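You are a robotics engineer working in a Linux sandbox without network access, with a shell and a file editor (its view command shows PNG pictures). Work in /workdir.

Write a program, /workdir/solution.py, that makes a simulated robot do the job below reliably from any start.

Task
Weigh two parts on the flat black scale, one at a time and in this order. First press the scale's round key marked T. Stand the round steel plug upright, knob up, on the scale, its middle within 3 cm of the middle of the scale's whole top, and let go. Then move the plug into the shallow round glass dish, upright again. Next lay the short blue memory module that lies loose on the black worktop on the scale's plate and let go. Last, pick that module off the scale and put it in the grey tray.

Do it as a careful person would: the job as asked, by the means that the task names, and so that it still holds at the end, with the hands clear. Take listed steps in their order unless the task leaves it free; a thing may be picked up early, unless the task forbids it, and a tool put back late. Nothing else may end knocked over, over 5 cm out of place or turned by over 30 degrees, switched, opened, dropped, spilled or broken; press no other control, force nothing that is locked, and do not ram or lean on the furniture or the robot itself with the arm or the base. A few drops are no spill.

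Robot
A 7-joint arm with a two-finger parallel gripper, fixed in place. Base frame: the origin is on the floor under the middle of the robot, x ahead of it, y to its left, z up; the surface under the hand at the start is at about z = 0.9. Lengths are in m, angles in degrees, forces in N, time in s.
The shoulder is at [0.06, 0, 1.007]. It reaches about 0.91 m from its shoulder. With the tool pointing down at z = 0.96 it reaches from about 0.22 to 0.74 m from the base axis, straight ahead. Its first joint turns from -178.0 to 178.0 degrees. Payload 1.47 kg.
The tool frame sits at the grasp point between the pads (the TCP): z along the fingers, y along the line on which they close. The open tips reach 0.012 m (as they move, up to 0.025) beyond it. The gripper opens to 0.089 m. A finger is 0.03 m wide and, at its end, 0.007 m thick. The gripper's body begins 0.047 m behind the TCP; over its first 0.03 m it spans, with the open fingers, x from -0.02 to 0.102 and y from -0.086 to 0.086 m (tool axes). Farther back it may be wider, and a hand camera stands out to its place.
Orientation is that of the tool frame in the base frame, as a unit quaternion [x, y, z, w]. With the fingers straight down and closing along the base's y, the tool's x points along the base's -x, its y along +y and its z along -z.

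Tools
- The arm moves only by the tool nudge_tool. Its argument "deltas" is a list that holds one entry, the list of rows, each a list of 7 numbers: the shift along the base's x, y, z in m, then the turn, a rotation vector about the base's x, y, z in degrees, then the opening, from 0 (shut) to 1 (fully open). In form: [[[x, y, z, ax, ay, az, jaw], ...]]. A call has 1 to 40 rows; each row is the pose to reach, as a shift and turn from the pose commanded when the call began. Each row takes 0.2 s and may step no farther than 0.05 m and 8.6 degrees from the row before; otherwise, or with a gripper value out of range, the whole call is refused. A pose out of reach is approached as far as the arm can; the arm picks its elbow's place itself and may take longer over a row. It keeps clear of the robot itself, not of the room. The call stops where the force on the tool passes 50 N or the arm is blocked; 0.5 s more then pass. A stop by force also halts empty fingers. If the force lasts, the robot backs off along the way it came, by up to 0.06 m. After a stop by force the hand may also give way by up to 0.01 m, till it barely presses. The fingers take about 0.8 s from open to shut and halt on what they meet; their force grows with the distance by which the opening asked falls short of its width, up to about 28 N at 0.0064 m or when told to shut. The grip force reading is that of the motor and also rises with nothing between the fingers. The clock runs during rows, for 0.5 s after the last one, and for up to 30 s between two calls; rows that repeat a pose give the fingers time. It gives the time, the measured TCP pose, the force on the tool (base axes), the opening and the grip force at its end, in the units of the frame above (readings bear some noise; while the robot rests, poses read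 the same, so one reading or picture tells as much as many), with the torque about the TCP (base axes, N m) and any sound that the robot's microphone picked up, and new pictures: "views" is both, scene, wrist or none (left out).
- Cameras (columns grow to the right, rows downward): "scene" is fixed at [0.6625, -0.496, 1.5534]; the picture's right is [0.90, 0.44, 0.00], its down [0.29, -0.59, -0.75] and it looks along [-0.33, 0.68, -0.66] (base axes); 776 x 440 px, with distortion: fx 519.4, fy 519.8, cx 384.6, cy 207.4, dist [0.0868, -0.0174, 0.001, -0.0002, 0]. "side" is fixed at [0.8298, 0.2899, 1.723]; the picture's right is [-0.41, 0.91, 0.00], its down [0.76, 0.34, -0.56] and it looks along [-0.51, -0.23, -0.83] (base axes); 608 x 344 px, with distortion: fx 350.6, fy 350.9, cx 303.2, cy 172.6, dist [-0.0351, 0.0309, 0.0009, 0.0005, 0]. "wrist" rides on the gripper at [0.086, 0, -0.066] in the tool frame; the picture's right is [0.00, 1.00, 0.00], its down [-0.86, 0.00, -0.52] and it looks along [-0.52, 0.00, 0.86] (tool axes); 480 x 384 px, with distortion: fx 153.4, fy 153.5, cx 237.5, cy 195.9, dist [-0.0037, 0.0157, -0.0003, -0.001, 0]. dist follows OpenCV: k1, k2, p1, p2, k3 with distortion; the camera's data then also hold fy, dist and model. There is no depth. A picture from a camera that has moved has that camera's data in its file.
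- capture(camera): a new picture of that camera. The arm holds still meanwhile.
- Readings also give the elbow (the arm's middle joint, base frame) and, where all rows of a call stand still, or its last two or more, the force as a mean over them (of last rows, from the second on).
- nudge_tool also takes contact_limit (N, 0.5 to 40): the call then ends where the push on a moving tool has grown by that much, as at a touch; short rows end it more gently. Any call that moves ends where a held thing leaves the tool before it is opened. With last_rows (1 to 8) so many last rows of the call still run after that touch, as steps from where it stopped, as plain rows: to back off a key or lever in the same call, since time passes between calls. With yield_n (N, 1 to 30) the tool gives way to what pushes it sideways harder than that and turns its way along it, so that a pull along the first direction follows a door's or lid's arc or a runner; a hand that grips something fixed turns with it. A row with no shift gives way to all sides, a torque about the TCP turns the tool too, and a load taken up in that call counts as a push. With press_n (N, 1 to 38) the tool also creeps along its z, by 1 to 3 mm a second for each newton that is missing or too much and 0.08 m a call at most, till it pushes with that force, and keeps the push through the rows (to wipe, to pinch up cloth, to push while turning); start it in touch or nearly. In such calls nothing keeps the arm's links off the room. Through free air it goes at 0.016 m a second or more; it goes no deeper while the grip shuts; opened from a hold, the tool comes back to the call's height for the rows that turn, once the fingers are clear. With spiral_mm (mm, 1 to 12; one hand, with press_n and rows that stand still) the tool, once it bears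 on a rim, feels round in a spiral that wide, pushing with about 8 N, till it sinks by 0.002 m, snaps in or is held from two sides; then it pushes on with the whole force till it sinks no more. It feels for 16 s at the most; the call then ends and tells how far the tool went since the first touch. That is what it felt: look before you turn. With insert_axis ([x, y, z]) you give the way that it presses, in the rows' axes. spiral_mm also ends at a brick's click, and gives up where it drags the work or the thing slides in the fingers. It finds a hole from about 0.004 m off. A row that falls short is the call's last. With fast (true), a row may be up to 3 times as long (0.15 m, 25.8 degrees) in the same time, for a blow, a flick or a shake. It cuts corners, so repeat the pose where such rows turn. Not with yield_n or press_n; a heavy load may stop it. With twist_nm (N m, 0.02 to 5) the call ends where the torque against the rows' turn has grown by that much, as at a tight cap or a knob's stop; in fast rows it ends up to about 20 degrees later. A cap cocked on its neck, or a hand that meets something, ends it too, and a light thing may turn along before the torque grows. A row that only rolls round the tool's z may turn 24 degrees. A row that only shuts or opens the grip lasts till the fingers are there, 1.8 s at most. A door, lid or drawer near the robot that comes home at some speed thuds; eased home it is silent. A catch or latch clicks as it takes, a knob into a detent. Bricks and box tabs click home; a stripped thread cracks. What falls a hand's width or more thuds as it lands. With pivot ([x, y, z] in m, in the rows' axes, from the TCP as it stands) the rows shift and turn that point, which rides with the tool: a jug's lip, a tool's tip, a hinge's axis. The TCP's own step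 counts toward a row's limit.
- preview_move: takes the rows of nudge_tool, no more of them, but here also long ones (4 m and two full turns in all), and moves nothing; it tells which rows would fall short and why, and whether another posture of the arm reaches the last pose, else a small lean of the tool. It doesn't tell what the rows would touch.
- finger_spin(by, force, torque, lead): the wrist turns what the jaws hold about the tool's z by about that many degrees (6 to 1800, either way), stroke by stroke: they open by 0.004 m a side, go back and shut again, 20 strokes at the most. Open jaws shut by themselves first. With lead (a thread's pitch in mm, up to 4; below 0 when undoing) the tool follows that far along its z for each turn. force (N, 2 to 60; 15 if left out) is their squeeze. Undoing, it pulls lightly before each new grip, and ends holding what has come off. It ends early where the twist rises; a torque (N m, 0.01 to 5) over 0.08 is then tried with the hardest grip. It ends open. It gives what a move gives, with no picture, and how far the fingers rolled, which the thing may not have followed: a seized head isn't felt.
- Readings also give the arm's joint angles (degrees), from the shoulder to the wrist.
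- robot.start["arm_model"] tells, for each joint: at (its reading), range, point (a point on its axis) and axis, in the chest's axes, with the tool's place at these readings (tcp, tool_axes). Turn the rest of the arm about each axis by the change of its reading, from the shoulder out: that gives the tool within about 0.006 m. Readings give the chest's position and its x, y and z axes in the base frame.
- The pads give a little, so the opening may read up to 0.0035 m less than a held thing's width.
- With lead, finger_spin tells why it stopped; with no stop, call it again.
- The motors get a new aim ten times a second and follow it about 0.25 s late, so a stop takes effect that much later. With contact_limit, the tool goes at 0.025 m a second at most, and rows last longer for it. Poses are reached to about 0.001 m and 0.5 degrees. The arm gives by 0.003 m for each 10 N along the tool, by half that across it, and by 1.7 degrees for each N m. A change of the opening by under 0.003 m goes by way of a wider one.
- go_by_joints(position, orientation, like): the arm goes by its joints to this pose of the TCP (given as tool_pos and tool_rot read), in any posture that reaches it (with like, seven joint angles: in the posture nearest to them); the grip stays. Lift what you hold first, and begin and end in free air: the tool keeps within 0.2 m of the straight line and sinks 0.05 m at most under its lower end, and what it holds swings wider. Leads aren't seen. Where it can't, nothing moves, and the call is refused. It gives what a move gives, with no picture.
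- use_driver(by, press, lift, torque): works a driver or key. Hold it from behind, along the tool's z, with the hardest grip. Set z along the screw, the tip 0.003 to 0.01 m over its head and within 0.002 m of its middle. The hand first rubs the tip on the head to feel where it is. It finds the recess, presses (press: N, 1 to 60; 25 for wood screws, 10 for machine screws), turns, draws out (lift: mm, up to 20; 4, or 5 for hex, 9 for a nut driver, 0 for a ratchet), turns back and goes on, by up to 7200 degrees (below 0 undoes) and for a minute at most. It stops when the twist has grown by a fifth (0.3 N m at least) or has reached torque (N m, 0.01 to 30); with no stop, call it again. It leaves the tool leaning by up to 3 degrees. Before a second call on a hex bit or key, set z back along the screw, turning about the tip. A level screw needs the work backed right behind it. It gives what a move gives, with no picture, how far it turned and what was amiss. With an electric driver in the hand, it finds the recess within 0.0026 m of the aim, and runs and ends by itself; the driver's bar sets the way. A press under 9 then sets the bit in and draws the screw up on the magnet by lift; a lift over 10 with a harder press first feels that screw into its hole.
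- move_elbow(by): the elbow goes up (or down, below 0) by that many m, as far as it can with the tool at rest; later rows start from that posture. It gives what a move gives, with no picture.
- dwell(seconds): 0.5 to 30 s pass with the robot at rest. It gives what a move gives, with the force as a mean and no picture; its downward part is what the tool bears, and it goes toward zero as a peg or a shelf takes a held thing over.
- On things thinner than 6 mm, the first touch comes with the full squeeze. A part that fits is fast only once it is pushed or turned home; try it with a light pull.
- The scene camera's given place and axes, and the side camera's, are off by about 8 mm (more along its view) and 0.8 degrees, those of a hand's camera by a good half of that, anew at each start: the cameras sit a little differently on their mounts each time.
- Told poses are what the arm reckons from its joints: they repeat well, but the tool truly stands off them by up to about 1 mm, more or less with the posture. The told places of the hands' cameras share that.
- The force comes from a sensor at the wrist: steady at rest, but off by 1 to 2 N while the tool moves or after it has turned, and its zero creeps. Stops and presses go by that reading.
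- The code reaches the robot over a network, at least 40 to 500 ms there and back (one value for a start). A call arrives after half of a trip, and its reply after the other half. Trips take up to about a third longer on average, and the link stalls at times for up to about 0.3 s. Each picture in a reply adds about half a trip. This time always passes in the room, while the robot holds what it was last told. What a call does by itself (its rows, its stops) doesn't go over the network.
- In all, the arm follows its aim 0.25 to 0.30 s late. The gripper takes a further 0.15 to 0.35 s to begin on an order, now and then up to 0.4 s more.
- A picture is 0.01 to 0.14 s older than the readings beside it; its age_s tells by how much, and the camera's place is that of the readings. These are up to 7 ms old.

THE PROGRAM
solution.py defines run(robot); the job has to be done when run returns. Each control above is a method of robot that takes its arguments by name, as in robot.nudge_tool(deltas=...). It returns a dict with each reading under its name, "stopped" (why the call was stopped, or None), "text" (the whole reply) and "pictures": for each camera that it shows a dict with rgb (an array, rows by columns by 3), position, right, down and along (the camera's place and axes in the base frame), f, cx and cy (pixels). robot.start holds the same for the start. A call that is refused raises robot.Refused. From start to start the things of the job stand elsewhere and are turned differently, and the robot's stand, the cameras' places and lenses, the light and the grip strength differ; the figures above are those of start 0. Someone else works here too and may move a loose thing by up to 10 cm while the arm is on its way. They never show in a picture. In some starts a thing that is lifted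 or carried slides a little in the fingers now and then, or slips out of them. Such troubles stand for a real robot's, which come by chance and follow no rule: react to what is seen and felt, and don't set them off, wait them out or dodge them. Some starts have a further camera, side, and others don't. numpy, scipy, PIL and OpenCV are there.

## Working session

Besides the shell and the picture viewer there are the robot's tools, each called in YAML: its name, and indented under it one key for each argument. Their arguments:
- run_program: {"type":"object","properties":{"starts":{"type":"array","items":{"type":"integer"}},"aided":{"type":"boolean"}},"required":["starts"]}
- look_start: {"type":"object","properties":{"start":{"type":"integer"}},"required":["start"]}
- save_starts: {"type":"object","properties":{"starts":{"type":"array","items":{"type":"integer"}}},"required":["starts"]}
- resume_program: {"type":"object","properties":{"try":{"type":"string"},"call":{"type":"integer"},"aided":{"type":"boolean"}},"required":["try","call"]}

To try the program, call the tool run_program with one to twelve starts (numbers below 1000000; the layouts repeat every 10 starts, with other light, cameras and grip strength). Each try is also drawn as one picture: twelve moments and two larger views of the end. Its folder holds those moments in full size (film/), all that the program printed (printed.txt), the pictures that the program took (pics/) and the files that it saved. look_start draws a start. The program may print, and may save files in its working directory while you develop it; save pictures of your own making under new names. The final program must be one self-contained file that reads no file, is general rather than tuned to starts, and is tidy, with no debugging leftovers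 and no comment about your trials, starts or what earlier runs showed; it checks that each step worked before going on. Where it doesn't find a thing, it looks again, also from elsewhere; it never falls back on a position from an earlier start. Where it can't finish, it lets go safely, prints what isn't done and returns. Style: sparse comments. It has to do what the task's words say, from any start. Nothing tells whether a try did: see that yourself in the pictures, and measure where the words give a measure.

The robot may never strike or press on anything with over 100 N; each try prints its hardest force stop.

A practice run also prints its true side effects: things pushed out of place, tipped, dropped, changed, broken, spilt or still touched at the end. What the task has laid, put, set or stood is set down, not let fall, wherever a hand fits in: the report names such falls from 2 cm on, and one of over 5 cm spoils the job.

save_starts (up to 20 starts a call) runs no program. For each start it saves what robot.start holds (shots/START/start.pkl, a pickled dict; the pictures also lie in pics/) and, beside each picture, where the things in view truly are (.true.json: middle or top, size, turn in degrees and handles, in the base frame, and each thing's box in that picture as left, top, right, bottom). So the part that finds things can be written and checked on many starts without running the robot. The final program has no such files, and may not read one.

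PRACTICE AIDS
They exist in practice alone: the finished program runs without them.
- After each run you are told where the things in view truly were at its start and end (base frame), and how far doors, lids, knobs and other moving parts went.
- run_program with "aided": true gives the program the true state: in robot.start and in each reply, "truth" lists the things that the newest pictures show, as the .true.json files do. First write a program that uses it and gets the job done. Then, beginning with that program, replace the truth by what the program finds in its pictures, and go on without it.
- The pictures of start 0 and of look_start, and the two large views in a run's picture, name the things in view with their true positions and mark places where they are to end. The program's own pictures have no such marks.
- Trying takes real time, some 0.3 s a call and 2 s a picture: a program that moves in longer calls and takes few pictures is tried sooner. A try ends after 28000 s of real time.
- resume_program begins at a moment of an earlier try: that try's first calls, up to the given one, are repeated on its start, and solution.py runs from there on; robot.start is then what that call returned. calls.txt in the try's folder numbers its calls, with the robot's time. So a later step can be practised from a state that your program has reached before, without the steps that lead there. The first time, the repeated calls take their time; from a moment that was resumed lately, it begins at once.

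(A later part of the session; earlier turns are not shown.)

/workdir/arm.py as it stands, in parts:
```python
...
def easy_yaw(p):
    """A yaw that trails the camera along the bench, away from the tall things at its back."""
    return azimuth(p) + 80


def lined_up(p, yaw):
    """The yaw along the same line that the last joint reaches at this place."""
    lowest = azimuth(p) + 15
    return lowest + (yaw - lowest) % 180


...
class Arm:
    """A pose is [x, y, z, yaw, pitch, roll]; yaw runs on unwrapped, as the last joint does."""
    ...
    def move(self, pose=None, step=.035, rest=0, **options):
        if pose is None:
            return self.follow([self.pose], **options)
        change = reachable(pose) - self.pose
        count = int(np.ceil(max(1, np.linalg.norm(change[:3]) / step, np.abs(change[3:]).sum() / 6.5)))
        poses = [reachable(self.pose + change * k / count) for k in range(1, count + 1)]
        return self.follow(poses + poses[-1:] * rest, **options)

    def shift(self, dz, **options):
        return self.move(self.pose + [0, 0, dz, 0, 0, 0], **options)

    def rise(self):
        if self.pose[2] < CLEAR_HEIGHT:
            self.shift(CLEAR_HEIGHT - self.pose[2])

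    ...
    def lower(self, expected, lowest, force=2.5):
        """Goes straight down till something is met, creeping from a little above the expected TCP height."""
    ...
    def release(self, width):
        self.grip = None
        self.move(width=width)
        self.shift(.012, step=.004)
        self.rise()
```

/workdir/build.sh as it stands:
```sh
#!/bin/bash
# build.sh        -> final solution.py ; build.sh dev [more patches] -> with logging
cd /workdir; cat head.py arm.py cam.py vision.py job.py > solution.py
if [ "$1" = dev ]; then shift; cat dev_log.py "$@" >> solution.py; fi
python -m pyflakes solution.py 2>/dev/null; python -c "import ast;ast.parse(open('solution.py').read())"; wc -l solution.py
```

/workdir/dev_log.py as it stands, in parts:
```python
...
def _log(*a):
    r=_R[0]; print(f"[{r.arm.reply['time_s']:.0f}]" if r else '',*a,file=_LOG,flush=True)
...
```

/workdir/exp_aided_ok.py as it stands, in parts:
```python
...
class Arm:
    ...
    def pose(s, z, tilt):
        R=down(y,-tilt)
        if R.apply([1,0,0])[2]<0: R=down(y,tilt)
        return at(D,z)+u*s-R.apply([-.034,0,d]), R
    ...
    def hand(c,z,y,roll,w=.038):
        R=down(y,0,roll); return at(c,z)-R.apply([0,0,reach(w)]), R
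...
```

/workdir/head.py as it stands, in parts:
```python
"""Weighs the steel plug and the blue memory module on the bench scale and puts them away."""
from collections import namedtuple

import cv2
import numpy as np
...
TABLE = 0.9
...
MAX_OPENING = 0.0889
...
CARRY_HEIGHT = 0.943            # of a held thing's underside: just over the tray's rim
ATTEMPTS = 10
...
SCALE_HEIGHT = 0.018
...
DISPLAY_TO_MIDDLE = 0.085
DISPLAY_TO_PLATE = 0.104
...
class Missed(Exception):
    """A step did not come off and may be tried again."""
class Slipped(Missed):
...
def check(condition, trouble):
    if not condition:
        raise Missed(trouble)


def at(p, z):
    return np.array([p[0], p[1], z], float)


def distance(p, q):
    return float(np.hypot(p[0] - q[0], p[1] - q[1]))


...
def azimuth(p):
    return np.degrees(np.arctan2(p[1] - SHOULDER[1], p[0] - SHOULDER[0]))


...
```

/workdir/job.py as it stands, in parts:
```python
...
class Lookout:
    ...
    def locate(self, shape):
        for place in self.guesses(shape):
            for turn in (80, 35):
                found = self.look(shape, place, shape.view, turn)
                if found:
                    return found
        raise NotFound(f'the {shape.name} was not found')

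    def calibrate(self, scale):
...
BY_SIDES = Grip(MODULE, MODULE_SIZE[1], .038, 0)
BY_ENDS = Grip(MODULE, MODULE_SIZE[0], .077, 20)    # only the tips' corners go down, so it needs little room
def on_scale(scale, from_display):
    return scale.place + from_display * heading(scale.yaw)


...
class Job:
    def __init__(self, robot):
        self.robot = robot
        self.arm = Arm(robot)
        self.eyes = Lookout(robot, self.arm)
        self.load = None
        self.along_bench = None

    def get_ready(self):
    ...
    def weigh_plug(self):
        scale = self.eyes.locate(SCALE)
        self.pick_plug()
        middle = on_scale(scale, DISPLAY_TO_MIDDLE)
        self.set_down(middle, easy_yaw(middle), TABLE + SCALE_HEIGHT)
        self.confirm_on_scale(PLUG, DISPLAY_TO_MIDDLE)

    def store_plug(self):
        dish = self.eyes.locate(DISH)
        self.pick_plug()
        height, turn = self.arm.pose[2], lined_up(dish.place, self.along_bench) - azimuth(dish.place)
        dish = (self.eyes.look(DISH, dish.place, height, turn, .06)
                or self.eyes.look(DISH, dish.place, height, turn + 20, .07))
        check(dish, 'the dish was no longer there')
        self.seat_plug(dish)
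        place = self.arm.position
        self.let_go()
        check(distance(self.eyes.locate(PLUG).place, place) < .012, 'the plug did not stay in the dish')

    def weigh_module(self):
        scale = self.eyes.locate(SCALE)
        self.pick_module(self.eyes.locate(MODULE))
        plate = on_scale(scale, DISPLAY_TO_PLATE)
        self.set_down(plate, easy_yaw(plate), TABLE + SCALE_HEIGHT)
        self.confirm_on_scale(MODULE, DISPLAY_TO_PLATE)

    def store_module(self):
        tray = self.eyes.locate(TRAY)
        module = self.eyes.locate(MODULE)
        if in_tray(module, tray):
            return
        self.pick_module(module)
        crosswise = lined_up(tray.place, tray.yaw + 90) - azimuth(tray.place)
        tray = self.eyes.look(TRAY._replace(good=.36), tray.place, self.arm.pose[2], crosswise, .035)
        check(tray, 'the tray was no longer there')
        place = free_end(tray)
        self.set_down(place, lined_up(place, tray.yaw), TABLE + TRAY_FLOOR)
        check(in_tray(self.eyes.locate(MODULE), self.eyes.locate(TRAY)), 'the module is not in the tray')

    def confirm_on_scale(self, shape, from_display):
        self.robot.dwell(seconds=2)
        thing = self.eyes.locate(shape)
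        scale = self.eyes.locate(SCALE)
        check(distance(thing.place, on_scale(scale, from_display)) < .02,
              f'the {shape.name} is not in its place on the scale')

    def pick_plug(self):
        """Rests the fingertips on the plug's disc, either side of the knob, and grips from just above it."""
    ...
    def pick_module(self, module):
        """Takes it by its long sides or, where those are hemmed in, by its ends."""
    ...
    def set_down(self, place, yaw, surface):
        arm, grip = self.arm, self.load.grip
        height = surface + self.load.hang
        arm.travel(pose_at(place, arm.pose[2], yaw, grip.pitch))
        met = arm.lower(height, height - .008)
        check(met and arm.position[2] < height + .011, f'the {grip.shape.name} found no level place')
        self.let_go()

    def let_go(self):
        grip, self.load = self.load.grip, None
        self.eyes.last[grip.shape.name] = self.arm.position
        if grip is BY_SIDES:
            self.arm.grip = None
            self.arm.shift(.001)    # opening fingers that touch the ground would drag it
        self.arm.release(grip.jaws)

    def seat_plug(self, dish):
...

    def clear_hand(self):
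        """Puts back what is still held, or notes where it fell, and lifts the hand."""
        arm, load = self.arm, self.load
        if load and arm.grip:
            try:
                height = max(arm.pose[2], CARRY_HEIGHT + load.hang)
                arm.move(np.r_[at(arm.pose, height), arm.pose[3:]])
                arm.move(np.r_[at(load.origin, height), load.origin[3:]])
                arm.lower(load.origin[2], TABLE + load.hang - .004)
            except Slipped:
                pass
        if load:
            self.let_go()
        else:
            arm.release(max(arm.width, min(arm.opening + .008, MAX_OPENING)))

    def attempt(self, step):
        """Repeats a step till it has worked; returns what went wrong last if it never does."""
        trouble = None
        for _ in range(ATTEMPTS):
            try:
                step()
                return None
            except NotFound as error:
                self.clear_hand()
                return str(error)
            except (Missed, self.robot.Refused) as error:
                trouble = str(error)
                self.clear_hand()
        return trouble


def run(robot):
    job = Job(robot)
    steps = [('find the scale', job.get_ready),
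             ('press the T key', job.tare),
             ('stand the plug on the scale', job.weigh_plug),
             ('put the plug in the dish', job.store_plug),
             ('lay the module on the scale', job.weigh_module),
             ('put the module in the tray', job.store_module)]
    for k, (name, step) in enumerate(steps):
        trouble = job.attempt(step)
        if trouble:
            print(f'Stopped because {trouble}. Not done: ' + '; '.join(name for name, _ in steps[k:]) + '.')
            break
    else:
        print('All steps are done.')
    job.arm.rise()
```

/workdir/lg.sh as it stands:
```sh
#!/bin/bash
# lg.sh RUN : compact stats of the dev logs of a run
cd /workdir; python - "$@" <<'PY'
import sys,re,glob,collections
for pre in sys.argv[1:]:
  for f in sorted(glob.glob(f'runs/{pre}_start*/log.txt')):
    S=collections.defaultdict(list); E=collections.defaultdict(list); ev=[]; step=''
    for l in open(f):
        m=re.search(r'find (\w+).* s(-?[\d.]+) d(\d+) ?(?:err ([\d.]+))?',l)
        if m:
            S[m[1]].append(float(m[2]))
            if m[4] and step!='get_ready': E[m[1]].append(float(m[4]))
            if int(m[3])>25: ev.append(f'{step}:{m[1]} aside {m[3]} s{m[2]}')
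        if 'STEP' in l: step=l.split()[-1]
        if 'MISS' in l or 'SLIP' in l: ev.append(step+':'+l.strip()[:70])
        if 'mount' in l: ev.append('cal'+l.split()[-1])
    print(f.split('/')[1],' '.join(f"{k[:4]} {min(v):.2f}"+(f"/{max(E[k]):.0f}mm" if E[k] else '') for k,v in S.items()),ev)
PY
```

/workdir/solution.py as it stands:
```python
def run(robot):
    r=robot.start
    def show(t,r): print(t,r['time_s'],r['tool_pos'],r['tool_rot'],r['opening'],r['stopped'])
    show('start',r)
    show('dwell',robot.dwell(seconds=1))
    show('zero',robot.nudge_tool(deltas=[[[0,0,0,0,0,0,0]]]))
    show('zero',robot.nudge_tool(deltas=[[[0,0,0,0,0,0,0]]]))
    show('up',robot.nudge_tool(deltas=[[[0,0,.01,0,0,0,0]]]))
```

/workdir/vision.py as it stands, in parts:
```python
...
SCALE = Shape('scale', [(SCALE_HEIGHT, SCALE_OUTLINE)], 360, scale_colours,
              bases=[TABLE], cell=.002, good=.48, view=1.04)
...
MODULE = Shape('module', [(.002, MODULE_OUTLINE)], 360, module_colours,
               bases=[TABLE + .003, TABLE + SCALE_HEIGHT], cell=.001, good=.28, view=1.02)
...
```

```bash
cd /workdir && python - <<'E'
def sub(f,a,b):
    s=open(f).read(); assert s.count(a)==1,(f,a,s.count(a)); open(f,'w').write(s.replace(a,b))
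sub('head.py',"from collections import namedtuple\n","from collections import namedtuple\nfrom contextlib import suppress\n")
s=open('job.py').read()
i=s.index('    def clear_hand'); j=s.index('def run(')
s=s[:i]+'''    def clear_hand(self):
        """Puts back what is still held, or notes where it fell, and lifts the hand."""
        arm, load = self.arm, self.load
        if load and arm.grip:
            with suppress(Missed, self.robot.Refused):
                height = max(arm.pose[2], CARRY_HEIGHT + load.hang)
                arm.move(np.r_[at(arm.pose, height), arm.pose[3:]])
                arm.move(np.r_[at(load.origin, height), load.origin[3:]])
                arm.lower(load.origin[2], TABLE + load.hang - .004)
        with suppress(Missed, self.robot.Refused):
            if load:
                self.let_go()
            else:
                arm.release(max(arm.width, min(arm.opening + .008, MAX_OPENING)))

    def attempt(self, step):
        """Repeats a step till it has worked; returns what went wrong last if it never does."""
        trouble = None
        for _ in range(ATTEMPTS):
            try:
                step()
                return None
            except NotFound as error:
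                self.clear_hand()
                return str(error)
            except (Missed, self.robot.Refused) as error:
                trouble = str(error)
                self.clear_hand()
        return trouble


'''+s[j:]
s=s.replace('''        print('All steps are done.')
    job.arm.rise()
''','''        print('All steps are done.')
''')
s=s.replace('''        if grip is BY_SIDES:
            self.arm.grip = None
            self.arm.shift(.001)    # opening fingers that touch the ground would drag it
        self.arm.release(grip.jaws)
''','''        if self.arm.grip and grip is BY_SIDES:
            self.arm.shift(.001)    # opening fingers that touch the ground would drag it
        self.arm.release(grip.jaws)
''')
s=s.replace('''        self.pick_module(module)
        crosswise''','''        self.pick_module(module)
        check(self.load.grip is BY_SIDES or self.regrip(), 'x')
        crosswise''') if False else s
s=s.replace('''        self.pick_module(self.eyes.locate(MODULE))
        plate = on_scale(scale, DISPLAY_TO_PLATE)
        self.set_down(plate, easy_yaw(plate), TABLE + SCALE_HEIGHT)
        self.confirm_on_scale(MODULE, DISPLAY_TO_PLATE)
''','''        self.pick_module(self.eyes.locate(MODULE))
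        self.put_on_scale(scale, DISPLAY_TO_PLATE)
        self.confirm_on_scale(MODULE, DISPLAY_TO_PLATE)
''')
s=s.replace('''        middle = on_scale(scale, DISPLAY_TO_MIDDLE)
        self.set_down(middle, easy_yaw(middle), TABLE + SCALE_HEIGHT)
''','''        self.put_on_scale(scale, DISPLAY_TO_MIDDLE)
''')
s=s.replace('''        self.pick_module(module)
        crosswise''','''        self.pick_module(module)
        if self.load.grip is BY_ENDS:
            self.put_on_scale(self.scale, DISPLAY_TO_PLATE)
            raise Missed('held by its ends, the module does not fit into the tray')
        crosswise''')
s=s.replace('''    def confirm_on_scale(''','''    def put_on_scale(self, scale, from_display):
        place = on_scale(scale, from_display)
        self.set_down(place, easy_yaw(place), TABLE + SCALE_HEIGHT)

    def confirm_on_scale(''')
open('job.py','w').write(s)
E
grep -n "scale" job.py | sed -n 1,60p
```

```text
74:    def calibrate(self, scale):
75:        views = [find(scale.picture, DISPLAY, scale.place, .01)]
77:            yaw = azimuth(scale.place) + turn
78:            picture = self.snap(pose_at(scale.place + offset * heading(yaw), height, yaw))
79:            views.append(find(picture, DISPLAY, scale.place, .025))
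81:        check(len(views) >= 3, "the scale's display was not seen clearly")
101:def on_scale(scale, from_display):
102:    return scale.place + from_display * heading(scale.yaw)
124:        scale = self.eyes.locate(SCALE._replace(good=.36))    # the camera is still a little off
125:        self.along_bench = scale.yaw + 90
126:        self.eyes.calibrate(scale)
130:        scale = self.eyes.locate(SCALE)
131:        key = scale.place + DISPLAY_TO_KEY * heading(scale.yaw - 90)
140:        scale = self.eyes.locate(SCALE)
142:        self.put_on_scale(scale, DISPLAY_TO_MIDDLE)
143:        self.confirm_on_scale(PLUG, DISPLAY_TO_MIDDLE)
158:        scale = self.eyes.locate(SCALE)
160:        self.put_on_scale(scale, DISPLAY_TO_PLATE)
161:        self.confirm_on_scale(MODULE, DISPLAY_TO_PLATE)
170:            self.put_on_scale(self.scale, DISPLAY_TO_PLATE)
179:    def put_on_scale(self, scale, from_display):
180:        place = on_scale(scale, from_display)
183:    def confirm_on_scale(self, shape, from_display):
186:        scale = self.eyes.locate(SCALE)
187:        check(distance(thing.place, on_scale(scale, from_display)) < .02,
188:              f'the {shape.name} is not in its place on the scale')
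331:    steps = [('find the scale', job.get_ready),
333:             ('stand the plug on the scale', job.weigh_plug),
335:             ('lay the module on the scale', job.weigh_module),
```

```bash
cd /workdir && python - <<'E'
s=open('job.py').read()
s=s.replace("        self.along_bench = None\n","        self.scale = None\n")
s=s.replace('''        scale = self.eyes.locate(SCALE._replace(good=.36))    # the camera is still a little off
        self.along_bench = scale.yaw + 90
        self.eyes.calibrate(scale)
''','''        self.eyes.calibrate(self.eyes.locate(SCALE._replace(good=.36)))    # the camera is still a little off
''')
s=s.replace("lined_up(dish.place, self.along_bench)","lined_up(dish.place, self.scale.yaw + 90)")
s=s.replace('''        scale = self.eyes.locate(SCALE)
        self.pick_plug()
        self.put_on_scale(scale, DISPLAY_TO_MIDDLE)
''','''        self.scale = self.eyes.locate(SCALE)
        self.pick_plug()
        self.put_on_scale(DISPLAY_TO_MIDDLE)
''')
s=s.replace('''        scale = self.eyes.locate(SCALE)
        self.pick_module(self.eyes.locate(MODULE))
        self.put_on_scale(scale, DISPLAY_TO_PLATE)
''','''        self.scale = self.eyes.locate(SCALE)
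        self.pick_module(self.eyes.locate(MODULE))
        self.put_on_scale(DISPLAY_TO_PLATE)
''')
s=s.replace("self.put_on_scale(self.scale, DISPLAY_TO_PLATE)","self.put_on_scale(DISPLAY_TO_PLATE)")
s=s.replace('''    def put_on_scale(self, scale, from_display):
        place = on_scale(scale, from_display)
''','''    def put_on_scale(self, from_display):
        place = on_scale(self.scale, from_display)
''')
s=s.replace('''        scale = self.eyes.locate(SCALE)
        check(distance(thing.place, on_scale(scale, from_display)) < .02,''','''        self.scale = self.eyes.locate(SCALE)
        check(distance(thing.place, on_scale(self.scale, from_display)) < .02,''')
open('job.py','w').write(s)
E
cat > dev_drop.py <<'E'

# ---- dev: forced drops
ATTEMPTS=6
_D=dict(left=0,rng=None)
_travel=Arm.travel
def _t(self,pose,**o):
    if self.grip and _D['left'] and distance(pose,self.pose)>.08:
        g=_D['rng']; _D['left']-=1
        q=self.pose+(pose-self.pose)*g.uniform(*_D['span'])
        q[:2]+=g.normal(0,.010,2); q[3]+=g.normal(0,15); q[5]+=g.normal(0,4)
        q[3]=np.clip(q[3],azimuth(q)+15,azimuth(q)+250)
        self.move(q); w=self.grip; self.grip=None
        self.move(width=w+.012); self.move(width=0)
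        _log('DROP',q.round(3)); raise Slipped('dropped')
    return _travel(self,pose,**o)
Arm.travel=_t
def run(robot):
    job=Job(robot); _R[0]=job
    _D['rng']=np.random.default_rng(int(abs(robot.start['pictures']['scene']['position'][0])*1e6)+SEED)
    for st,n,span in PLAN:
        _D.update(left=n,span=span)
        e=job.attempt(getattr(job,st))
        if e: print(st,e); _log('FAIL',st,e); break
E
cat > dev_args.py <<'E'

SEED=0
PLAN=[('get_ready',0,0),('weigh_module',2,(0,.6)),('store_module',2,(.15,.7))]
E
sed -i "s/if 'MISS' in l or 'SLIP' in l:/if re.search('MISS|SLIP|DROP|FAIL',l):/" lg.sh
./build.sh dev dev_args.py dev_drop.py
```

```text
965 solution.py
```

run_program:
  starts: [0,1,2,3,4,5,6,7,8,9]
  aided: true

```text
start 0: the program ran to its end; ended at 237 s after 113 calls; force stops 0; side effects: laptop memory module was let fall 3 cm into its place; picture: runs/015_start0/film.png
truly, at the start (base frame, m): bench scale tare button middle [0.579, -0.135, 0.919], slid to -0.0 (shut 0.0, open 0.002); plug middle [0.38, 0.026, 0.913], turned -108.0 degrees; bench scale pan top [0.614, -0.023, 0.918], turned -45.0 degrees; glass dish middle [0.362, 0.291, 0.907], turned 13.0 degrees; laptop memory module middle [0.596, 0.233, 0.905], turned 117.0 degrees; laptop tray middle [0.476, 0.162, 0.916], turned 146.0 degrees; white vent plug middle [0.46, 0.53, 1.014], turned -45.0 degrees; white vent plug middle [0.502, 0.5, 1.034], turned -45.0 degrees; blue ported cap middle [0.513, 0.501, 0.976], turned -45.0 degrees; blue ported cap middle [0.469, 0.54, 0.966], turned -45.0 degrees; memory module middle [0.422, 0.48, 0.933], turned -71.0 degrees; bluish PTFE tubing middle [0.523, 0.547, 1.047]; memory module middle [0.394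, 0.495, 0.919], turned -71.0 degrees; memory module middle [0.407, 0.491, 0.919], turned -71.0 degrees; memory module middle [0.432, 0.485, 0.92], turned -71.0 degrees; slotted board rack middle [0.418, 0.493, 0.915], turned -71.0 degrees
truly, at the end (base frame, m): bench scale tare button middle [0.579, -0.135, 0.919], slid to -0.0 (shut 0.0, open 0.002); plug middle [0.38, 0.026, 0.913], turned -108.0 degrees; bench scale pan top [0.614, -0.023, 0.918], turned -45.0 degrees; glass dish middle [0.362, 0.291, 0.907], turned 13.0 degrees; laptop memory module middle [0.529, 0.118, 0.907], turned 47.0 degrees; laptop tray middle [0.475, 0.161, 0.916], turned 146.0 degrees; laptop memory module middle [0.515, 0.157, 0.905], turned 153.0 degrees; memory module middle [0.593, 0.255, 0.902], turned -54.0 degrees; memory module middle [0.6, 0.298, 0.901], turned -54.0 degrees; bench scale middle [0.601, -0.035, 0.909], turned -45.0 degrees; thick silicone tubing middle [0.688, 0.308, 0.969]; white tube clamp middle [0.72, 0.339, 0.988], turned to -0.0 degrees (shut 0.0, open 60.0); thick silicone tubing middle [0.631, 0.386, 0.937]; thick silicone tubing middle [0.761, 0.294, 1.023]; flow cell middle [0.527, 0.418, 0.943], turned -67.0 degrees; thick silicone tubing middle [0.603, 0.425, 1.087]
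truly, parts that move: bench scale tare button slides from 0 (shut) to 2 (open) mm: -0 at the start, -0 to -0 on the way, -0 at the end; white tube clamp turns from 0 (shut) to 60 (open) degrees: -0 at the start, -0 to -0 on the way, -0 at the end; tube clamp catch slides from 0 (shut) to 5 (open) mm: -0 at the start, -0 to -0 on the way, -0 at the end; zero key slides from 0 (shut) to 2 (open) mm: -0 at the start, -0 to -0 on the way, -0 at the end; reverse key slides from 0 (shut) to 2 (open) mm: -0 at the start, -0 to -0 on the way, -0 at the end; run key slides from 0 (shut) to 2 (open) mm: -0 at the start, -0 to -0 on the way, -0 at the end; pump power switch turns from -14 (shut) to 14 (open) degrees: 14 at the start, 14 to 14 on the way, 14 at the end; max key slides from 0 (shut) to 2 (open) mm: -0 at the start, -0 to -0 on the way, -0 at the end

start 1: the program ran to its end; ended at 490 s after 223 calls; force stops 0; side effects: laptop memory module was let fall 3 cm into its place; picture: runs/015_start1/film.png
truly, at the start (base frame, m): bench scale tare button middle [0.614, -0.029, 0.919], slid to -0.0 (shut 0.0, open 0.002); plug middle [0.37, 0.174, 0.913], turned 146.0 degrees; bench scale pan top [0.649, 0.084, 0.918], turned -45.0 degrees; glass dish middle [0.209, 0.327, 0.907], turned 162.0 degrees; laptop memory module middle [0.631, 0.339, 0.905], turned 117.0 degrees; laptop tray middle [0.45, 0.293, 0.916], turned 147.0 degrees; laptop memory module middle [0.49, 0.289, 0.905], turned 154.0 degrees; thick silicone tubing middle [0.638, 0.531, 1.087]; memory module middle [0.63, 0.362, 0.902], turned -54.0 degrees; thin PTFE tubing middle [0.717, 0.479, 1.154]; thin PTFE tubing middle [0.607, 0.499, 0.972]; bench scale middle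 [0.636, 0.071, 0.909], turned -45.0 degrees; memory module middle [0.634, 0.403, 0.901], turned -54.0 degrees; flow cell middle [0.563, 0.524, 0.943], turned -66.0 degrees; white vent plug middle [0.537, 0.606, 1.034], turned -45.0 degrees; thick silicone tubing middle [0.675, 0.529, 1.056]
truly, at the end (base frame, m): bench scale tare button middle [0.615, -0.029, 0.919], slid to -0.0 (shut 0.0, open 0.002); plug middle [0.37, 0.174, 0.913], turned 146.0 degrees; bench scale pan top [0.649, 0.084, 0.918], turned -45.0 degrees; glass dish middle [0.209, 0.327, 0.907], turned 162.0 degrees; laptop memory module middle [0.427, 0.314, 0.907], turned -49.0 degrees; laptop tray middle [0.45, 0.293, 0.916], turned 147.0 degrees; laptop memory module middle [0.49, 0.289, 0.905], turned 154.0 degrees; flow cell middle [0.563, 0.524, 0.943], turned -66.0 degrees; memory module middle [0.626, 0.36, 0.902], turned -54.0 degrees; thin PTFE tubing middle [0.607, 0.499, 0.972]; memory module middle [0.634, 0.403, 0.901], turned -54.0 degrees; memory module middle [0.458, 0.586, 0.933], turned -71.0 degrees; memory module middle [0.467, 0.591, 0.92], turned -71.0 degrees; memory module middle [0.442, 0.597, 0.919], turned -71.0 degrees; memory module middle [0.429, 0.601, 0.919], turned -71.0 degrees; slotted board rack middle [0.453, 0.6, 0.915], turned -71.0 degrees
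truly, parts that move: bench scale tare button slides from 0 (shut) to 2 (open) mm: -0 at the start, -0 to -0 on the way, -0 at the end; white tube clamp turns from 0 (shut) to 60 (open) degrees: -0 at the start, -0 to -0 on the way, -0 at the end; tube clamp catch slides from 0 (shut) to 5 (open) mm: -0 at the start, -0 to -0 on the way, -0 at the end; max key slides from 0 (shut) to 2 (open) mm: -0 at the start, -0 to -0 on the way, -0 at the end; zero key slides from 0 (shut) to 2 (open) mm: -0 at the start, -0 to -0 on the way, -0 at the end; pump power switch turns from -14 (shut) to 14 (open) degrees: 14 at the start, 14 to 14 on the way, 14 at the end
SLIP [0.6316 0.1118 0.9687]
MISS the fingers did not close on it
SLIP [0.4236 0.3134 0.9693]

start 2: the program ran to its end; ended at 346 s after 163 calls; force stops 0; side effects: none; picture: runs/015_start2/film.png
truly, at the start (base frame, m): bench scale tare button middle [0.615, -0.099, 0.919], slid to -0.0 (shut 0.0, open 0.002); plug middle [0.403, 0.038, 0.913], turned -64.0 degrees; bench scale pan top [0.649, 0.013, 0.918], turned -45.0 degrees; glass dish middle [0.352, 0.126, 0.907], turned 137.0 degrees; laptop memory module middle [0.631, 0.268, 0.905], turned 117.0 degrees; laptop tray middle [0.425, 0.241, 0.916], turned -45.0 degrees; laptop memory module middle [0.386, 0.253, 0.905], turned -38.0 degrees; bench scale middle [0.636, 0.0, 0.909], turned -45.0 degrees; memory module middle [0.63, 0.291, 0.902], turned -54.0 degrees; memory module middle [0.634, 0.332, 0.901], turned -54.0 degrees; thick silicone tubing middle [0.638, 0.461, 1.087]
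truly, at the end (base frame, m): bench scale tare button middle [0.615, -0.099, 0.919], slid to -0.0 (shut 0.0, open 0.002); plug middle [0.403, 0.038, 0.913], turned -64.0 degrees; bench scale pan top [0.65, 0.013, 0.918], turned -45.0 degrees; glass dish middle [0.352, 0.126, 0.907], turned 137.0 degrees; laptop memory module middle [0.453, 0.214, 0.906], turned 135.0 degrees; laptop tray middle [0.425, 0.241, 0.916], turned -45.0 degrees; laptop memory module middle [0.386, 0.253, 0.905], turned -38.0 degrees; flow cell middle [0.563, 0.453, 0.943], turned -66.0 degrees; memory module middle [0.626, 0.289, 0.901], turned -54.0 degrees; thin PTFE tubing middle [0.607, 0.428, 0.972]; memory module middle [0.634, 0.332, 0.901], turned -54.0 degrees; memory module middle [0.458, 0.515, 0.933], turned -71.0 degrees; memory module middle [0.467, 0.521, 0.92], turned -71.0 degrees; memory module middle [0.442, 0.527, 0.919], turned -71.0 degrees; memory module middle [0.429, 0.531, 0.919], turned -71.0 degrees; white vent plug middle [0.537, 0.535, 1.034], turned -45.0 degrees
truly, parts that move: bench scale tare button slides from 0 (shut) to 2 (open) mm: -0 at the start, -0 to -0 on the way, -0 at the end; white tube clamp turns from 0 (shut) to 60 (open) degrees: -0 at the start, -0 to -0 on the way, -0 at the end; tube clamp catch slides from 0 (shut) to 5 (open) mm: -0 at the start, -0 to -0 on the way, -0 at the end; run key slides from 0 (shut) to 2 (open) mm: -0 at the start, -0 to -0 on the way, -0 at the end; reverse key slides from 0 (shut) to 2 (open) mm: -0 at the start, -0 to -0 on the way, -0 at the end; zero key slides from 0 (shut) to 2 (open) mm: -0 at the start, -0 to -0 on the way, -0 at the end; pump power switch turns from -14 (shut) to 14 (open)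 degrees: 14 at the start, 14 to 14 on the way, 14 at the end

start 3: the program ran to its end; ended at 541 s after 275 calls; force stops 0; side effects: laptop memory module was let fall 4 cm into its place; picture: runs/015_start3/film.png
truly, at the start (base frame, m): bench scale tare button middle [0.65, -0.064, 0.919], slid to -0.0 (shut 0.0, open 0.002); plug middle [0.501, 0.059, 0.913], turned -129.0 degrees; bench scale pan top [0.684, 0.048, 0.918], turned -45.0 degrees; glass dish middle [0.334, 0.26, 0.907], turned -64.0 degrees; laptop memory module middle [0.666, 0.304, 0.905], turned 117.0 degrees; laptop tray middle [0.516, 0.219, 0.916], turned -45.0 degrees; laptop memory module middle [0.478, 0.231, 0.905], turned -38.0 degrees; bench scale middle [0.672, 0.036, 0.909], turned -45.0 degrees
truly, at the end (base frame, m): bench scale tare button middle [0.657, -0.081, 0.919], slid to -0.0 (shut 0.0, open 0.002); plug middle [0.501, 0.059, 0.913], turned -129.0 degrees; bench scale pan top [0.685, 0.033, 0.918], turned -42.0 degrees; glass dish middle [0.334, 0.26, 0.907], turned -64.0 degrees; laptop memory module middle [0.594, 0.107, 0.902], turned 41.0 degrees; laptop tray middle [0.515, 0.221, 0.916], turned -45.0 degrees; bench scale middle [0.673, 0.02, 0.909], turned -42.0 degrees; laptop memory module middle [0.476, 0.233, 0.905], turned -38.0 degrees; memory module middle [0.662, 0.325, 0.901], turned -54.0 degrees; memory module middle [0.669, 0.368, 0.901], turned -54.0 degrees; thick silicone tubing middle [0.758, 0.379, 0.969]; pump cord middle [0.884, 0.217, 0.918]; thick silicone tubing middle [0.832, 0.365, 1.023]; white tube clamp middle [0.79, 0.41, 0.988], turned to -0.0 degrees (shut 0.0, open 60.0); pump plug middle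 [0.873, -0.084, 1.07], turned -45.0 degrees; thin PTFE tubing middle [0.642, 0.464, 0.972]
truly, parts that move: bench scale tare button slides from 0 (shut) to 2 (open) mm: -0 at the start, -0 to -0 on the way, -0 at the end; white tube clamp turns from 0 (shut) to 60 (open) degrees: -0 at the start, -0 to -0 on the way, -0 at the end
MISS there was no room for the fingers beside the module
MISS there was no room for the fingers beside the module
MISS there was no room for the fingers beside the module
MISS the fingers did not close on it
MISS the fingers did not close on it
MISS the fingers did not close on it
store_module the fingers got no hold of the module

start 4: the program ran to its end; ended at 439 s after 212 calls; force stops 0; side effects: laptop memory module was let fall 4 cm into its place; picture: runs/015_start4/film.png
truly, at the start (base frame, m): bench scale tare button middle [0.615, -0.17, 0.919], slid to -0.0 (shut 0.0, open 0.002); plug middle [0.418, -0.019, 0.913], turned 57.0 degrees; bench scale pan top [0.649, -0.058, 0.918], turned -45.0 degrees; glass dish middle [0.268, 0.231, 0.907], turned -164.0 degrees; laptop memory module middle [0.631, 0.198, 0.905], turned 117.0 degrees; laptop tray middle [0.496, 0.127, 0.916], turned -26.0 degrees; laptop memory module middle [0.455, 0.126, 0.905], turned -19.0 degrees; memory module middle [0.63, 0.221, 0.902], turned -54.0 degrees; luer collar middle [0.647, 0.372, 1.136], turned -46.0 degrees; memory module middle [0.634, 0.262, 0.901], turned -54.0 degrees; flow cell middle [0.563, 0.383, 0.943], turned -66.0 degrees; bench scale middle [0.636, -0.07, 0.909], turned -45.0 degrees; thick silicone tubing middle [0.638, 0.39, 1.087]; memory module middle [0.458, 0.445, 0.933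], turned -71.0 degrees; white vent plug middle [0.537, 0.464, 1.034], turned -45.0 degrees; thin PTFE tubing middle [0.717, 0.337, 1.154]
truly, at the end (base frame, m): plug middle [0.418, -0.019, 0.913], turned 57.0 degrees; bench scale pan top [0.656, -0.075, 0.918], turned -56.0 degrees; glass dish middle [0.268, 0.231, 0.907], turned -164.0 degrees; laptop memory module middle [0.649, 0.059, 0.902], turned 43.0 degrees; laptop tray middle [0.491, 0.129, 0.916], turned -25.0 degrees; memory module middle [0.627, 0.218, 0.901], turned -54.0 degrees; bench scale middle [0.641, -0.085, 0.909], turned -56.0 degrees; pump cord middle [0.849, 0.111, 0.918]; thick silicone tubing middle [0.723, 0.273, 0.969]; memory module middle [0.634, 0.262, 0.901], turned -54.0 degrees; thick silicone tubing middle [0.796, 0.259, 1.023]; laptop memory module middle [0.451, 0.127, 0.905], turned -18.0 degrees; white tube clamp middle [0.755, 0.304, 0.988], turned to -0.0 degrees (shut 0.0, open 60.0); pump power switch middle [0.807, 0.303, 1.047], turned to 14.0 degrees (shut -14.0, open 14.0); max key middle [0.783, 0.323, 1.039], slid to -0.0 (shut 0.0, open 0.002); tube clamp catch middle [0.725, 0.347, 0.977], slid to -0.0 (shut 0.0, open 0.005)
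truly, parts that move: bench scale tare button slides from 0 (shut) to 2 (open) mm: -0 at the start, -0 to -0 on the way, -0 at the end; white tube clamp turns from 0 (shut) to 60 (open) degrees: -0 at the start, -0 to -0 on the way, -0 at the end; tube clamp catch slides from 0 (shut) to 5 (open) mm: -0 at the start, -0 to -0 on the way, -0 at the end; run key slides from 0 (shut) to 2 (open) mm: -0 at the start, -0 to -0 on the way, -0 at the end; pump power switch turns from -14 (shut) to 14 (open) degrees: 14 at the start, 14 to 14 on the way, 14 at the end; max key slides from 0 (shut) to 2 (open) mm: -0 at the start, -0 to -0 on the way, -0 at the end
MISS the fingers did not close on it
MISS there was no room for the fingers beside the module
MISS the fingers did not close on it
MISS the fingers did not close on it
MISS the fingers did not close on it
MISS the fingers did not close on it
MISS the fingers did not close on it
weigh_module the fingers got no hold of the module

start 5: the program ran to its end; ended at 476 s after 229 calls; force stops 0; side effects: none; picture: runs/015_start5/film.png
truly, at the start (base frame, m): bench scale tare button middle [0.579, -0.135, 0.919], slid to -0.0 (shut 0.0, open 0.002); plug middle [0.344, 0.025, 0.913], turned -91.0 degrees; bench scale pan top [0.614, -0.022, 0.918], turned -45.0 degrees; glass dish middle [0.237, 0.269, 0.907], turned 66.0 degrees; laptop memory module middle [0.596, 0.233, 0.905], turned 117.0 degrees; laptop tray middle [0.466, 0.142, 0.916], turned 107.0 degrees; bench scale middle [0.601, -0.035, 0.909], turned -45.0 degrees; laptop memory module middle [0.494, 0.114, 0.905], turned 114.0 degrees; pump plug middle [0.802, -0.155, 1.07], turned -45.0 degrees
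truly, at the end (base frame, m): bench scale tare button middle [0.58, -0.136, 0.919], slid to -0.0 (shut 0.0, open 0.002); plug middle [0.344, 0.025, 0.913], turned -91.0 degrees; bench scale pan top [0.614, -0.024, 0.918], turned -45.0 degrees; glass dish middle [0.237, 0.269, 0.907], turned 66.0 degrees; laptop memory module middle [0.532, 0.037, 0.927], turned 155.0 degrees; laptop tray middle [0.464, 0.145, 0.916], turned 108.0 degrees; laptop memory module middle [0.493, 0.116, 0.905], turned 114.0 degrees; bench scale middle [0.602, -0.037, 0.909], turned -45.0 degrees; memory module middle [0.591, 0.254, 0.902], turned -54.0 degrees; memory module middle [0.598, 0.297, 0.901], turned -54.0 degrees; thick silicone tubing middle [0.688, 0.308, 0.969]; pump cord middle [0.813, 0.146, 0.918]; thick silicone tubing middle [0.761, 0.295, 1.023]; pump plug middle [0.802, -0.155, 1.07], turned -45.0 degrees; white tube clamp middle [0.719, 0.339, 0.988], turned to -0.0 degrees (shut 0.0, open 60.0); thin PTFE tubing middle [0.572, 0.393, 0.972]
truly, parts that move: bench scale tare button slides from 0 (shut) to 2 (open) mm: -0 at the start, -0 to -0 on the way, -0 at the end; white tube clamp turns from 0 (shut) to 60 (open) degrees: -0 at the start, -0 to -0 on the way, -0 at the end; tube clamp catch slides from 0 (shut) to 5 (open) mm: -0 at the start, -0 to -0 on the way, -0 at the end; pump power switch turns from -14 (shut) to 14 (open) degrees: 14 at the start, 14 to 14 on the way, 14 at the end
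MISS there was no room for the fingers beside the module
MISS there was no room for the fingers beside the module
MISS there was no room for the fingers beside the module
MISS the fingers did not close on it
MISS the module was not seen from close up
store_module the module was not found

start 6: the program ran to its end; ended at 368 s after 164 calls; force stops 0; side effects: laptop memory module was let fall 5 cm into its place; picture: runs/015_start6/film.png
truly, at the start (base frame, m): bench scale tare button middle [0.65, -0.064, 0.919], slid to -0.0 (shut 0.0, open 0.002); plug middle [0.429, 0.079, 0.913], turned 143.0 degrees; bench scale pan top [0.684, 0.048, 0.918], turned -45.0 degrees; glass dish middle [0.291, 0.235, 0.907], turned -8.0 degrees; laptop memory module middle [0.667, 0.303, 0.905], turned 117.0 degrees; laptop tray middle [0.516, 0.219, 0.916], turned -45.0 degrees; laptop memory module middle [0.478, 0.231, 0.905], turned -38.0 degrees; white vent plug middle [0.573, 0.57, 1.034], turned -45.0 degrees; memory module middle [0.493, 0.551, 0.933], turned -71.0 degrees; white vent plug middle [0.53, 0.601, 1.014], turned -45.0 degrees; bluish PTFE tubing middle [0.533, 0.625, 1.057]; memory module middle [0.465, 0.566, 0.919], turned -71.0 degrees; memory module middle [0.478, 0.562, 0.919], turned -71.0 degrees; thick silicone tubing middle [0.673, 0.496, 1.087]; blue ported cap middle [0.583, 0.571, 0.976], turned -45.0 degrees; flow cell middle [0.598, 0.489, 0.943], turned -67.0 degrees
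truly, at the end (base frame, m): bench scale tare button middle [0.65, -0.064, 0.919], slid to -0.0 (shut 0.0, open 0.002); plug middle [0.429, 0.079, 0.913], turned 143.0 degrees; bench scale pan top [0.685, 0.048, 0.918], turned -45.0 degrees; glass dish middle [0.291, 0.235, 0.907], turned -8.0 degrees; laptop memory module middle [0.561, 0.197, 0.906], turned -150.0 degrees; laptop tray middle [0.516, 0.219, 0.916], turned -45.0 degrees; laptop memory module middle [0.477, 0.231, 0.905], turned -38.0 degrees; memory module middle [0.663, 0.325, 0.902], turned -54.0 degrees; memory module middle [0.669, 0.367, 0.901], turned -54.0 degrees; bench scale middle [0.672, 0.035, 0.909], turned -45.0 degrees; thin PTFE tubing middle [0.643, 0.464, 0.972]; thick silicone tubing middle [0.758, 0.379, 0.969]; flow cell middle [0.598, 0.489, 0.943], turned -67.0 degrees; thick silicone tubing middle [0.701, 0.457, 0.937]; white tube clamp middle [0.79, 0.409, 0.988], turned to -0.0 degrees (shut 0.0, open 60.0); thick silicone tubing middle [0.73, 0.477, 0.978]
truly, parts that move: bench scale tare button slides from 0 (shut) to 2 (open) mm: -0 at the start, -0 to -0 on the way, -0 at the end; white tube clamp turns from 0 (shut) to 60 (open) degrees: -0 at the start, -0 to -0 on the way, -0 at the end; tube clamp catch slides from 0 (shut) to 5 (open) mm: -0 at the start, -0 to -0 on the way, -0 at the end; run key slides from 0 (shut) to 2 (open) mm: -0 at the start, -0 to -0 on the way, -0 at the end; pump power switch turns from -14 (shut) to 14 (open) degrees: 14 at the start, 14 to 14 on the way, 14 at the end; max key slides from 0 (shut) to 2 (open) mm: -0 at the start, -0 to -0 on the way, -0 at the end
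MISS there was no room for the fingers beside the module
MISS there was no room for the fingers beside the module

start 7: the program ran to its end; ended at 428 s after 198 calls; force stops 0; side effects: none; picture: runs/015_start7/film.png
truly, at the start (base frame, m): bench scale tare button middle [0.614, -0.029, 0.919], slid to -0.0 (shut 0.0, open 0.002); plug middle [0.27, 0.231, 0.913], turned 132.0 degrees; bench scale pan top [0.649, 0.084, 0.918], turned -45.0 degrees; glass dish middle [0.389, 0.401, 0.907], turned 145.0 degrees; laptop memory module middle [0.631, 0.339, 0.905], turned 117.0 degrees; laptop tray middle [0.481, 0.255, 0.916], turned -45.0 degrees; laptop memory module middle [0.442, 0.267, 0.905], turned -38.0 degrees; memory module middle [0.458, 0.586, 0.933], turned -71.0 degrees; memory module middle [0.429, 0.601, 0.919], turned -71.0 degrees; memory module middle [0.442, 0.597, 0.919], turned -71.0 degrees; memory module middle [0.467, 0.591, 0.92], turned -71.0 degrees; flow cell middle [0.563, 0.524, 0.943], turned -66.0 degrees; slotted board rack middle [0.453, 0.6, 0.915], turned -71.0 degrees; white vent plug middle [0.537, 0.606, 1.034], turned -45.0 degrees; white vent plug middle [0.495, 0.636, 1.014], turned -45.0 degrees; bluish PTFE tubing middle [0.497, 0.66, 1.057]
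truly, at the end (base frame, m): bench scale tare button middle [0.614, -0.029, 0.919], slid to -0.0 (shut 0.0, open 0.002); plug middle [0.27, 0.231, 0.913], turned 132.0 degrees; bench scale pan top [0.649, 0.084, 0.918], turned -45.0 degrees; glass dish middle [0.389, 0.401, 0.907], turned 145.0 degrees; laptop memory module middle [0.518, 0.223, 0.906], turned 135.0 degrees; laptop tray middle [0.481, 0.255, 0.916], turned -45.0 degrees; laptop memory module middle [0.442, 0.267, 0.905], turned -38.0 degrees; memory module middle [0.625, 0.357, 0.902], turned -55.0 degrees; memory module middle [0.634, 0.403, 0.901], turned -54.0 degrees; thin PTFE tubing middle [0.607, 0.499, 0.972]; flow cell middle [0.563, 0.524, 0.943], turned -66.0 degrees; luer socket middle [0.64, 0.51, 1.048], turned -38.0 degrees; luer collar middle [0.642, 0.515, 1.056], turned -38.0 degrees; thick silicone tubing middle [0.723, 0.414, 0.969]; bench scale middle [0.636, 0.071, 0.909], turned -45.0 degrees; luer collar middle [0.676, 0.5, 1.007], turned -49.0 degrees
truly, parts that move: bench scale tare button slides from 0 (shut) to 2 (open) mm: -0 at the start, -0 to -0 on the way, -0 at the end; white tube clamp turns from 0 (shut) to 60 (open) degrees: -0 at the start, -0 to -0 on the way, -0 at the end; pump rotor turns from 0 (shut) to 360 (open) degrees: -0 at the start, -0 to -0 on the way, -0 at the end; tube clamp catch slides from 0 (shut) to 5 (open) mm: -0 at the start, -0 to -0 on the way, -0 at the end
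MISS the fingers did not close on it
MISS there was no room for the fingers beside the module
MISS the module was not seen from close up

start 8: the program ran to its end; ended at 245 s after 113 calls; force stops 0; side effects: laptop memory module was let fall 4 cm into its place; picture: runs/015_start8/film.png
truly, at the start (base frame, m): bench scale tare button middle [0.685, -0.1, 0.919], slid to -0.0 (shut 0.0, open 0.002); plug middle [0.485, 0.049, 0.913], turned -34.0 degrees; bench scale pan top [0.72, 0.013, 0.918], turned -45.0 degrees; glass dish middle [0.251, 0.292, 0.907], turned -13.0 degrees; laptop memory module middle [0.702, 0.268, 0.905], turned 117.0 degrees; laptop tray middle [0.523, 0.214, 0.916], turned -40.0 degrees; bench scale middle [0.707, 0.0, 0.909], turned -45.0 degrees
truly, at the end (base frame, m): bench scale tare button middle [0.685, -0.1, 0.919], slid to -0.0 (shut 0.0, open 0.002); plug middle [0.485, 0.049, 0.913], turned -34.0 degrees; bench scale pan top [0.72, 0.013, 0.918], turned -45.0 degrees; glass dish middle [0.251, 0.292, 0.907], turned -13.0 degrees; laptop memory module middle [0.579, 0.194, 0.906], turned 89.0 degrees; laptop tray middle [0.523, 0.214, 0.916], turned -40.0 degrees; laptop memory module middle [0.483, 0.223, 0.905], turned -33.0 degrees; memory module middle [0.698, 0.29, 0.902], turned -54.0 degrees; memory module middle [0.705, 0.332, 0.901], turned -54.0 degrees; thick silicone tubing middle [0.794, 0.343, 0.969]; flow cell middle [0.634, 0.453, 0.943], turned -67.0 degrees; thick silicone tubing middle [0.737, 0.421, 0.937]; bench scale middle [0.707, 0.0, 0.909], turned -45.0 degrees; luer collar middle [0.718, 0.442, 1.136], turned -46.0 degrees; white tube clamp middle [0.826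, 0.374, 0.988], turned to -0.0 degrees (shut 0.0, open 60.0); thick silicone tubing middle [0.765, 0.442, 0.978]
truly, parts that move: bench scale tare button slides from 0 (shut) to 2 (open) mm: -0 at the start, -0 to -0 on the way, -0 at the end; white tube clamp turns from 0 (shut) to 60 (open) degrees: -0 at the start, -0 to -0 on the way, -0 at the end; tube clamp catch slides from 0 (shut) to 5 (open) mm: -0 at the start, -0 to -0 on the way, -0 at the end; run key slides from 0 (shut) to 2 (open) mm: -0 at the start, -0 to -0 on the way, -0 at the end; pump power switch turns from -14 (shut) to 14 (open) degrees: 14 at the start, 14 to 14 on the way, 14 at the end; pump speed dial turns from 0 (shut) to 270 (open) degrees: 129.6 at the start, 129.6 to 129.6 on the way, 129.6 at the end

start 9: the program ran to its end; ended at 381 s after 166 calls; force stops 0; side effects: laptop memory module was let fall 4 cm into its place; picture: runs/015_start9/film.png
truly, at the start (base frame, m): bench scale tare button middle [0.579, -0.135, 0.919], slid to -0.0 (shut 0.0, open 0.002); plug middle [0.338, 0.03, 0.913], turned 30.0 degrees; bench scale pan top [0.614, -0.022, 0.918], turned -45.0 degrees; glass dish middle [0.137, 0.232, 0.907], turned 40.0 degrees; laptop memory module middle [0.596, 0.233, 0.905], turned 117.0 degrees; laptop tray middle [0.445, 0.149, 0.916], turned -45.0 degrees; laptop memory module middle [0.407, 0.161, 0.905], turned -38.0 degrees; bench scale middle [0.601, -0.035, 0.909], turned -45.0 degrees; memory module middle [0.594, 0.256, 0.902], turned -54.0 degrees; pump plug middle [0.802, -0.155, 1.07], turned -45.0 degrees
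truly, at the end (base frame, m): bench scale tare button middle [0.579, -0.135, 0.919], slid to -0.0 (shut 0.0, open 0.002); plug middle [0.338, 0.03, 0.913], turned 30.0 degrees; bench scale pan top [0.614, -0.022, 0.918], turned -45.0 degrees; glass dish middle [0.137, 0.232, 0.907], turned 40.0 degrees; laptop memory module middle [0.495, 0.132, 0.906], turned -131.0 degrees; laptop tray middle [0.445, 0.149, 0.916], turned -45.0 degrees; laptop memory module middle [0.407, 0.161, 0.905], turned -38.0 degrees; memory module middle [0.59, 0.253, 0.902], turned -54.0 degrees; memory module middle [0.599, 0.297, 0.901], turned -54.0 degrees; thin PTFE tubing middle [0.572, 0.393, 0.972]; thick silicone tubing middle [0.688, 0.308, 0.969]; bench scale middle [0.601, -0.035, 0.909], turned -45.0 degrees; flow cell middle [0.527, 0.418, 0.943], turned -66.0 degrees; luer collar middle [0.607, 0.409, 1.056], turned -38.0 degrees; luer collar middle [0.641, 0.394, 1.007], turned -49.0 degrees; thick silicone tubing middle [0.631, 0.386, 0.937]
truly, parts that move: bench scale tare button slides from 0 (shut) to 2 (open) mm: -0 at the start, -0 to -0 on the way, -0 at the end; white tube clamp turns from 0 (shut) to 60 (open) degrees: -0 at the start, -0 to -0 on the way, -0 at the end; pump rotor turns from 0 (shut) to 360 (open) degrees: -0 at the start, -0 to -0 on the way, -0 at the end; tube clamp catch slides from 0 (shut) to 5 (open) mm: -0 at the start, -0 to -0 on the way, -0 at the end
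MISS the fingers did not close on it
MISS there was no room for the fingers beside the module
SLIP [0.5852 0.0478 0.9684]
```

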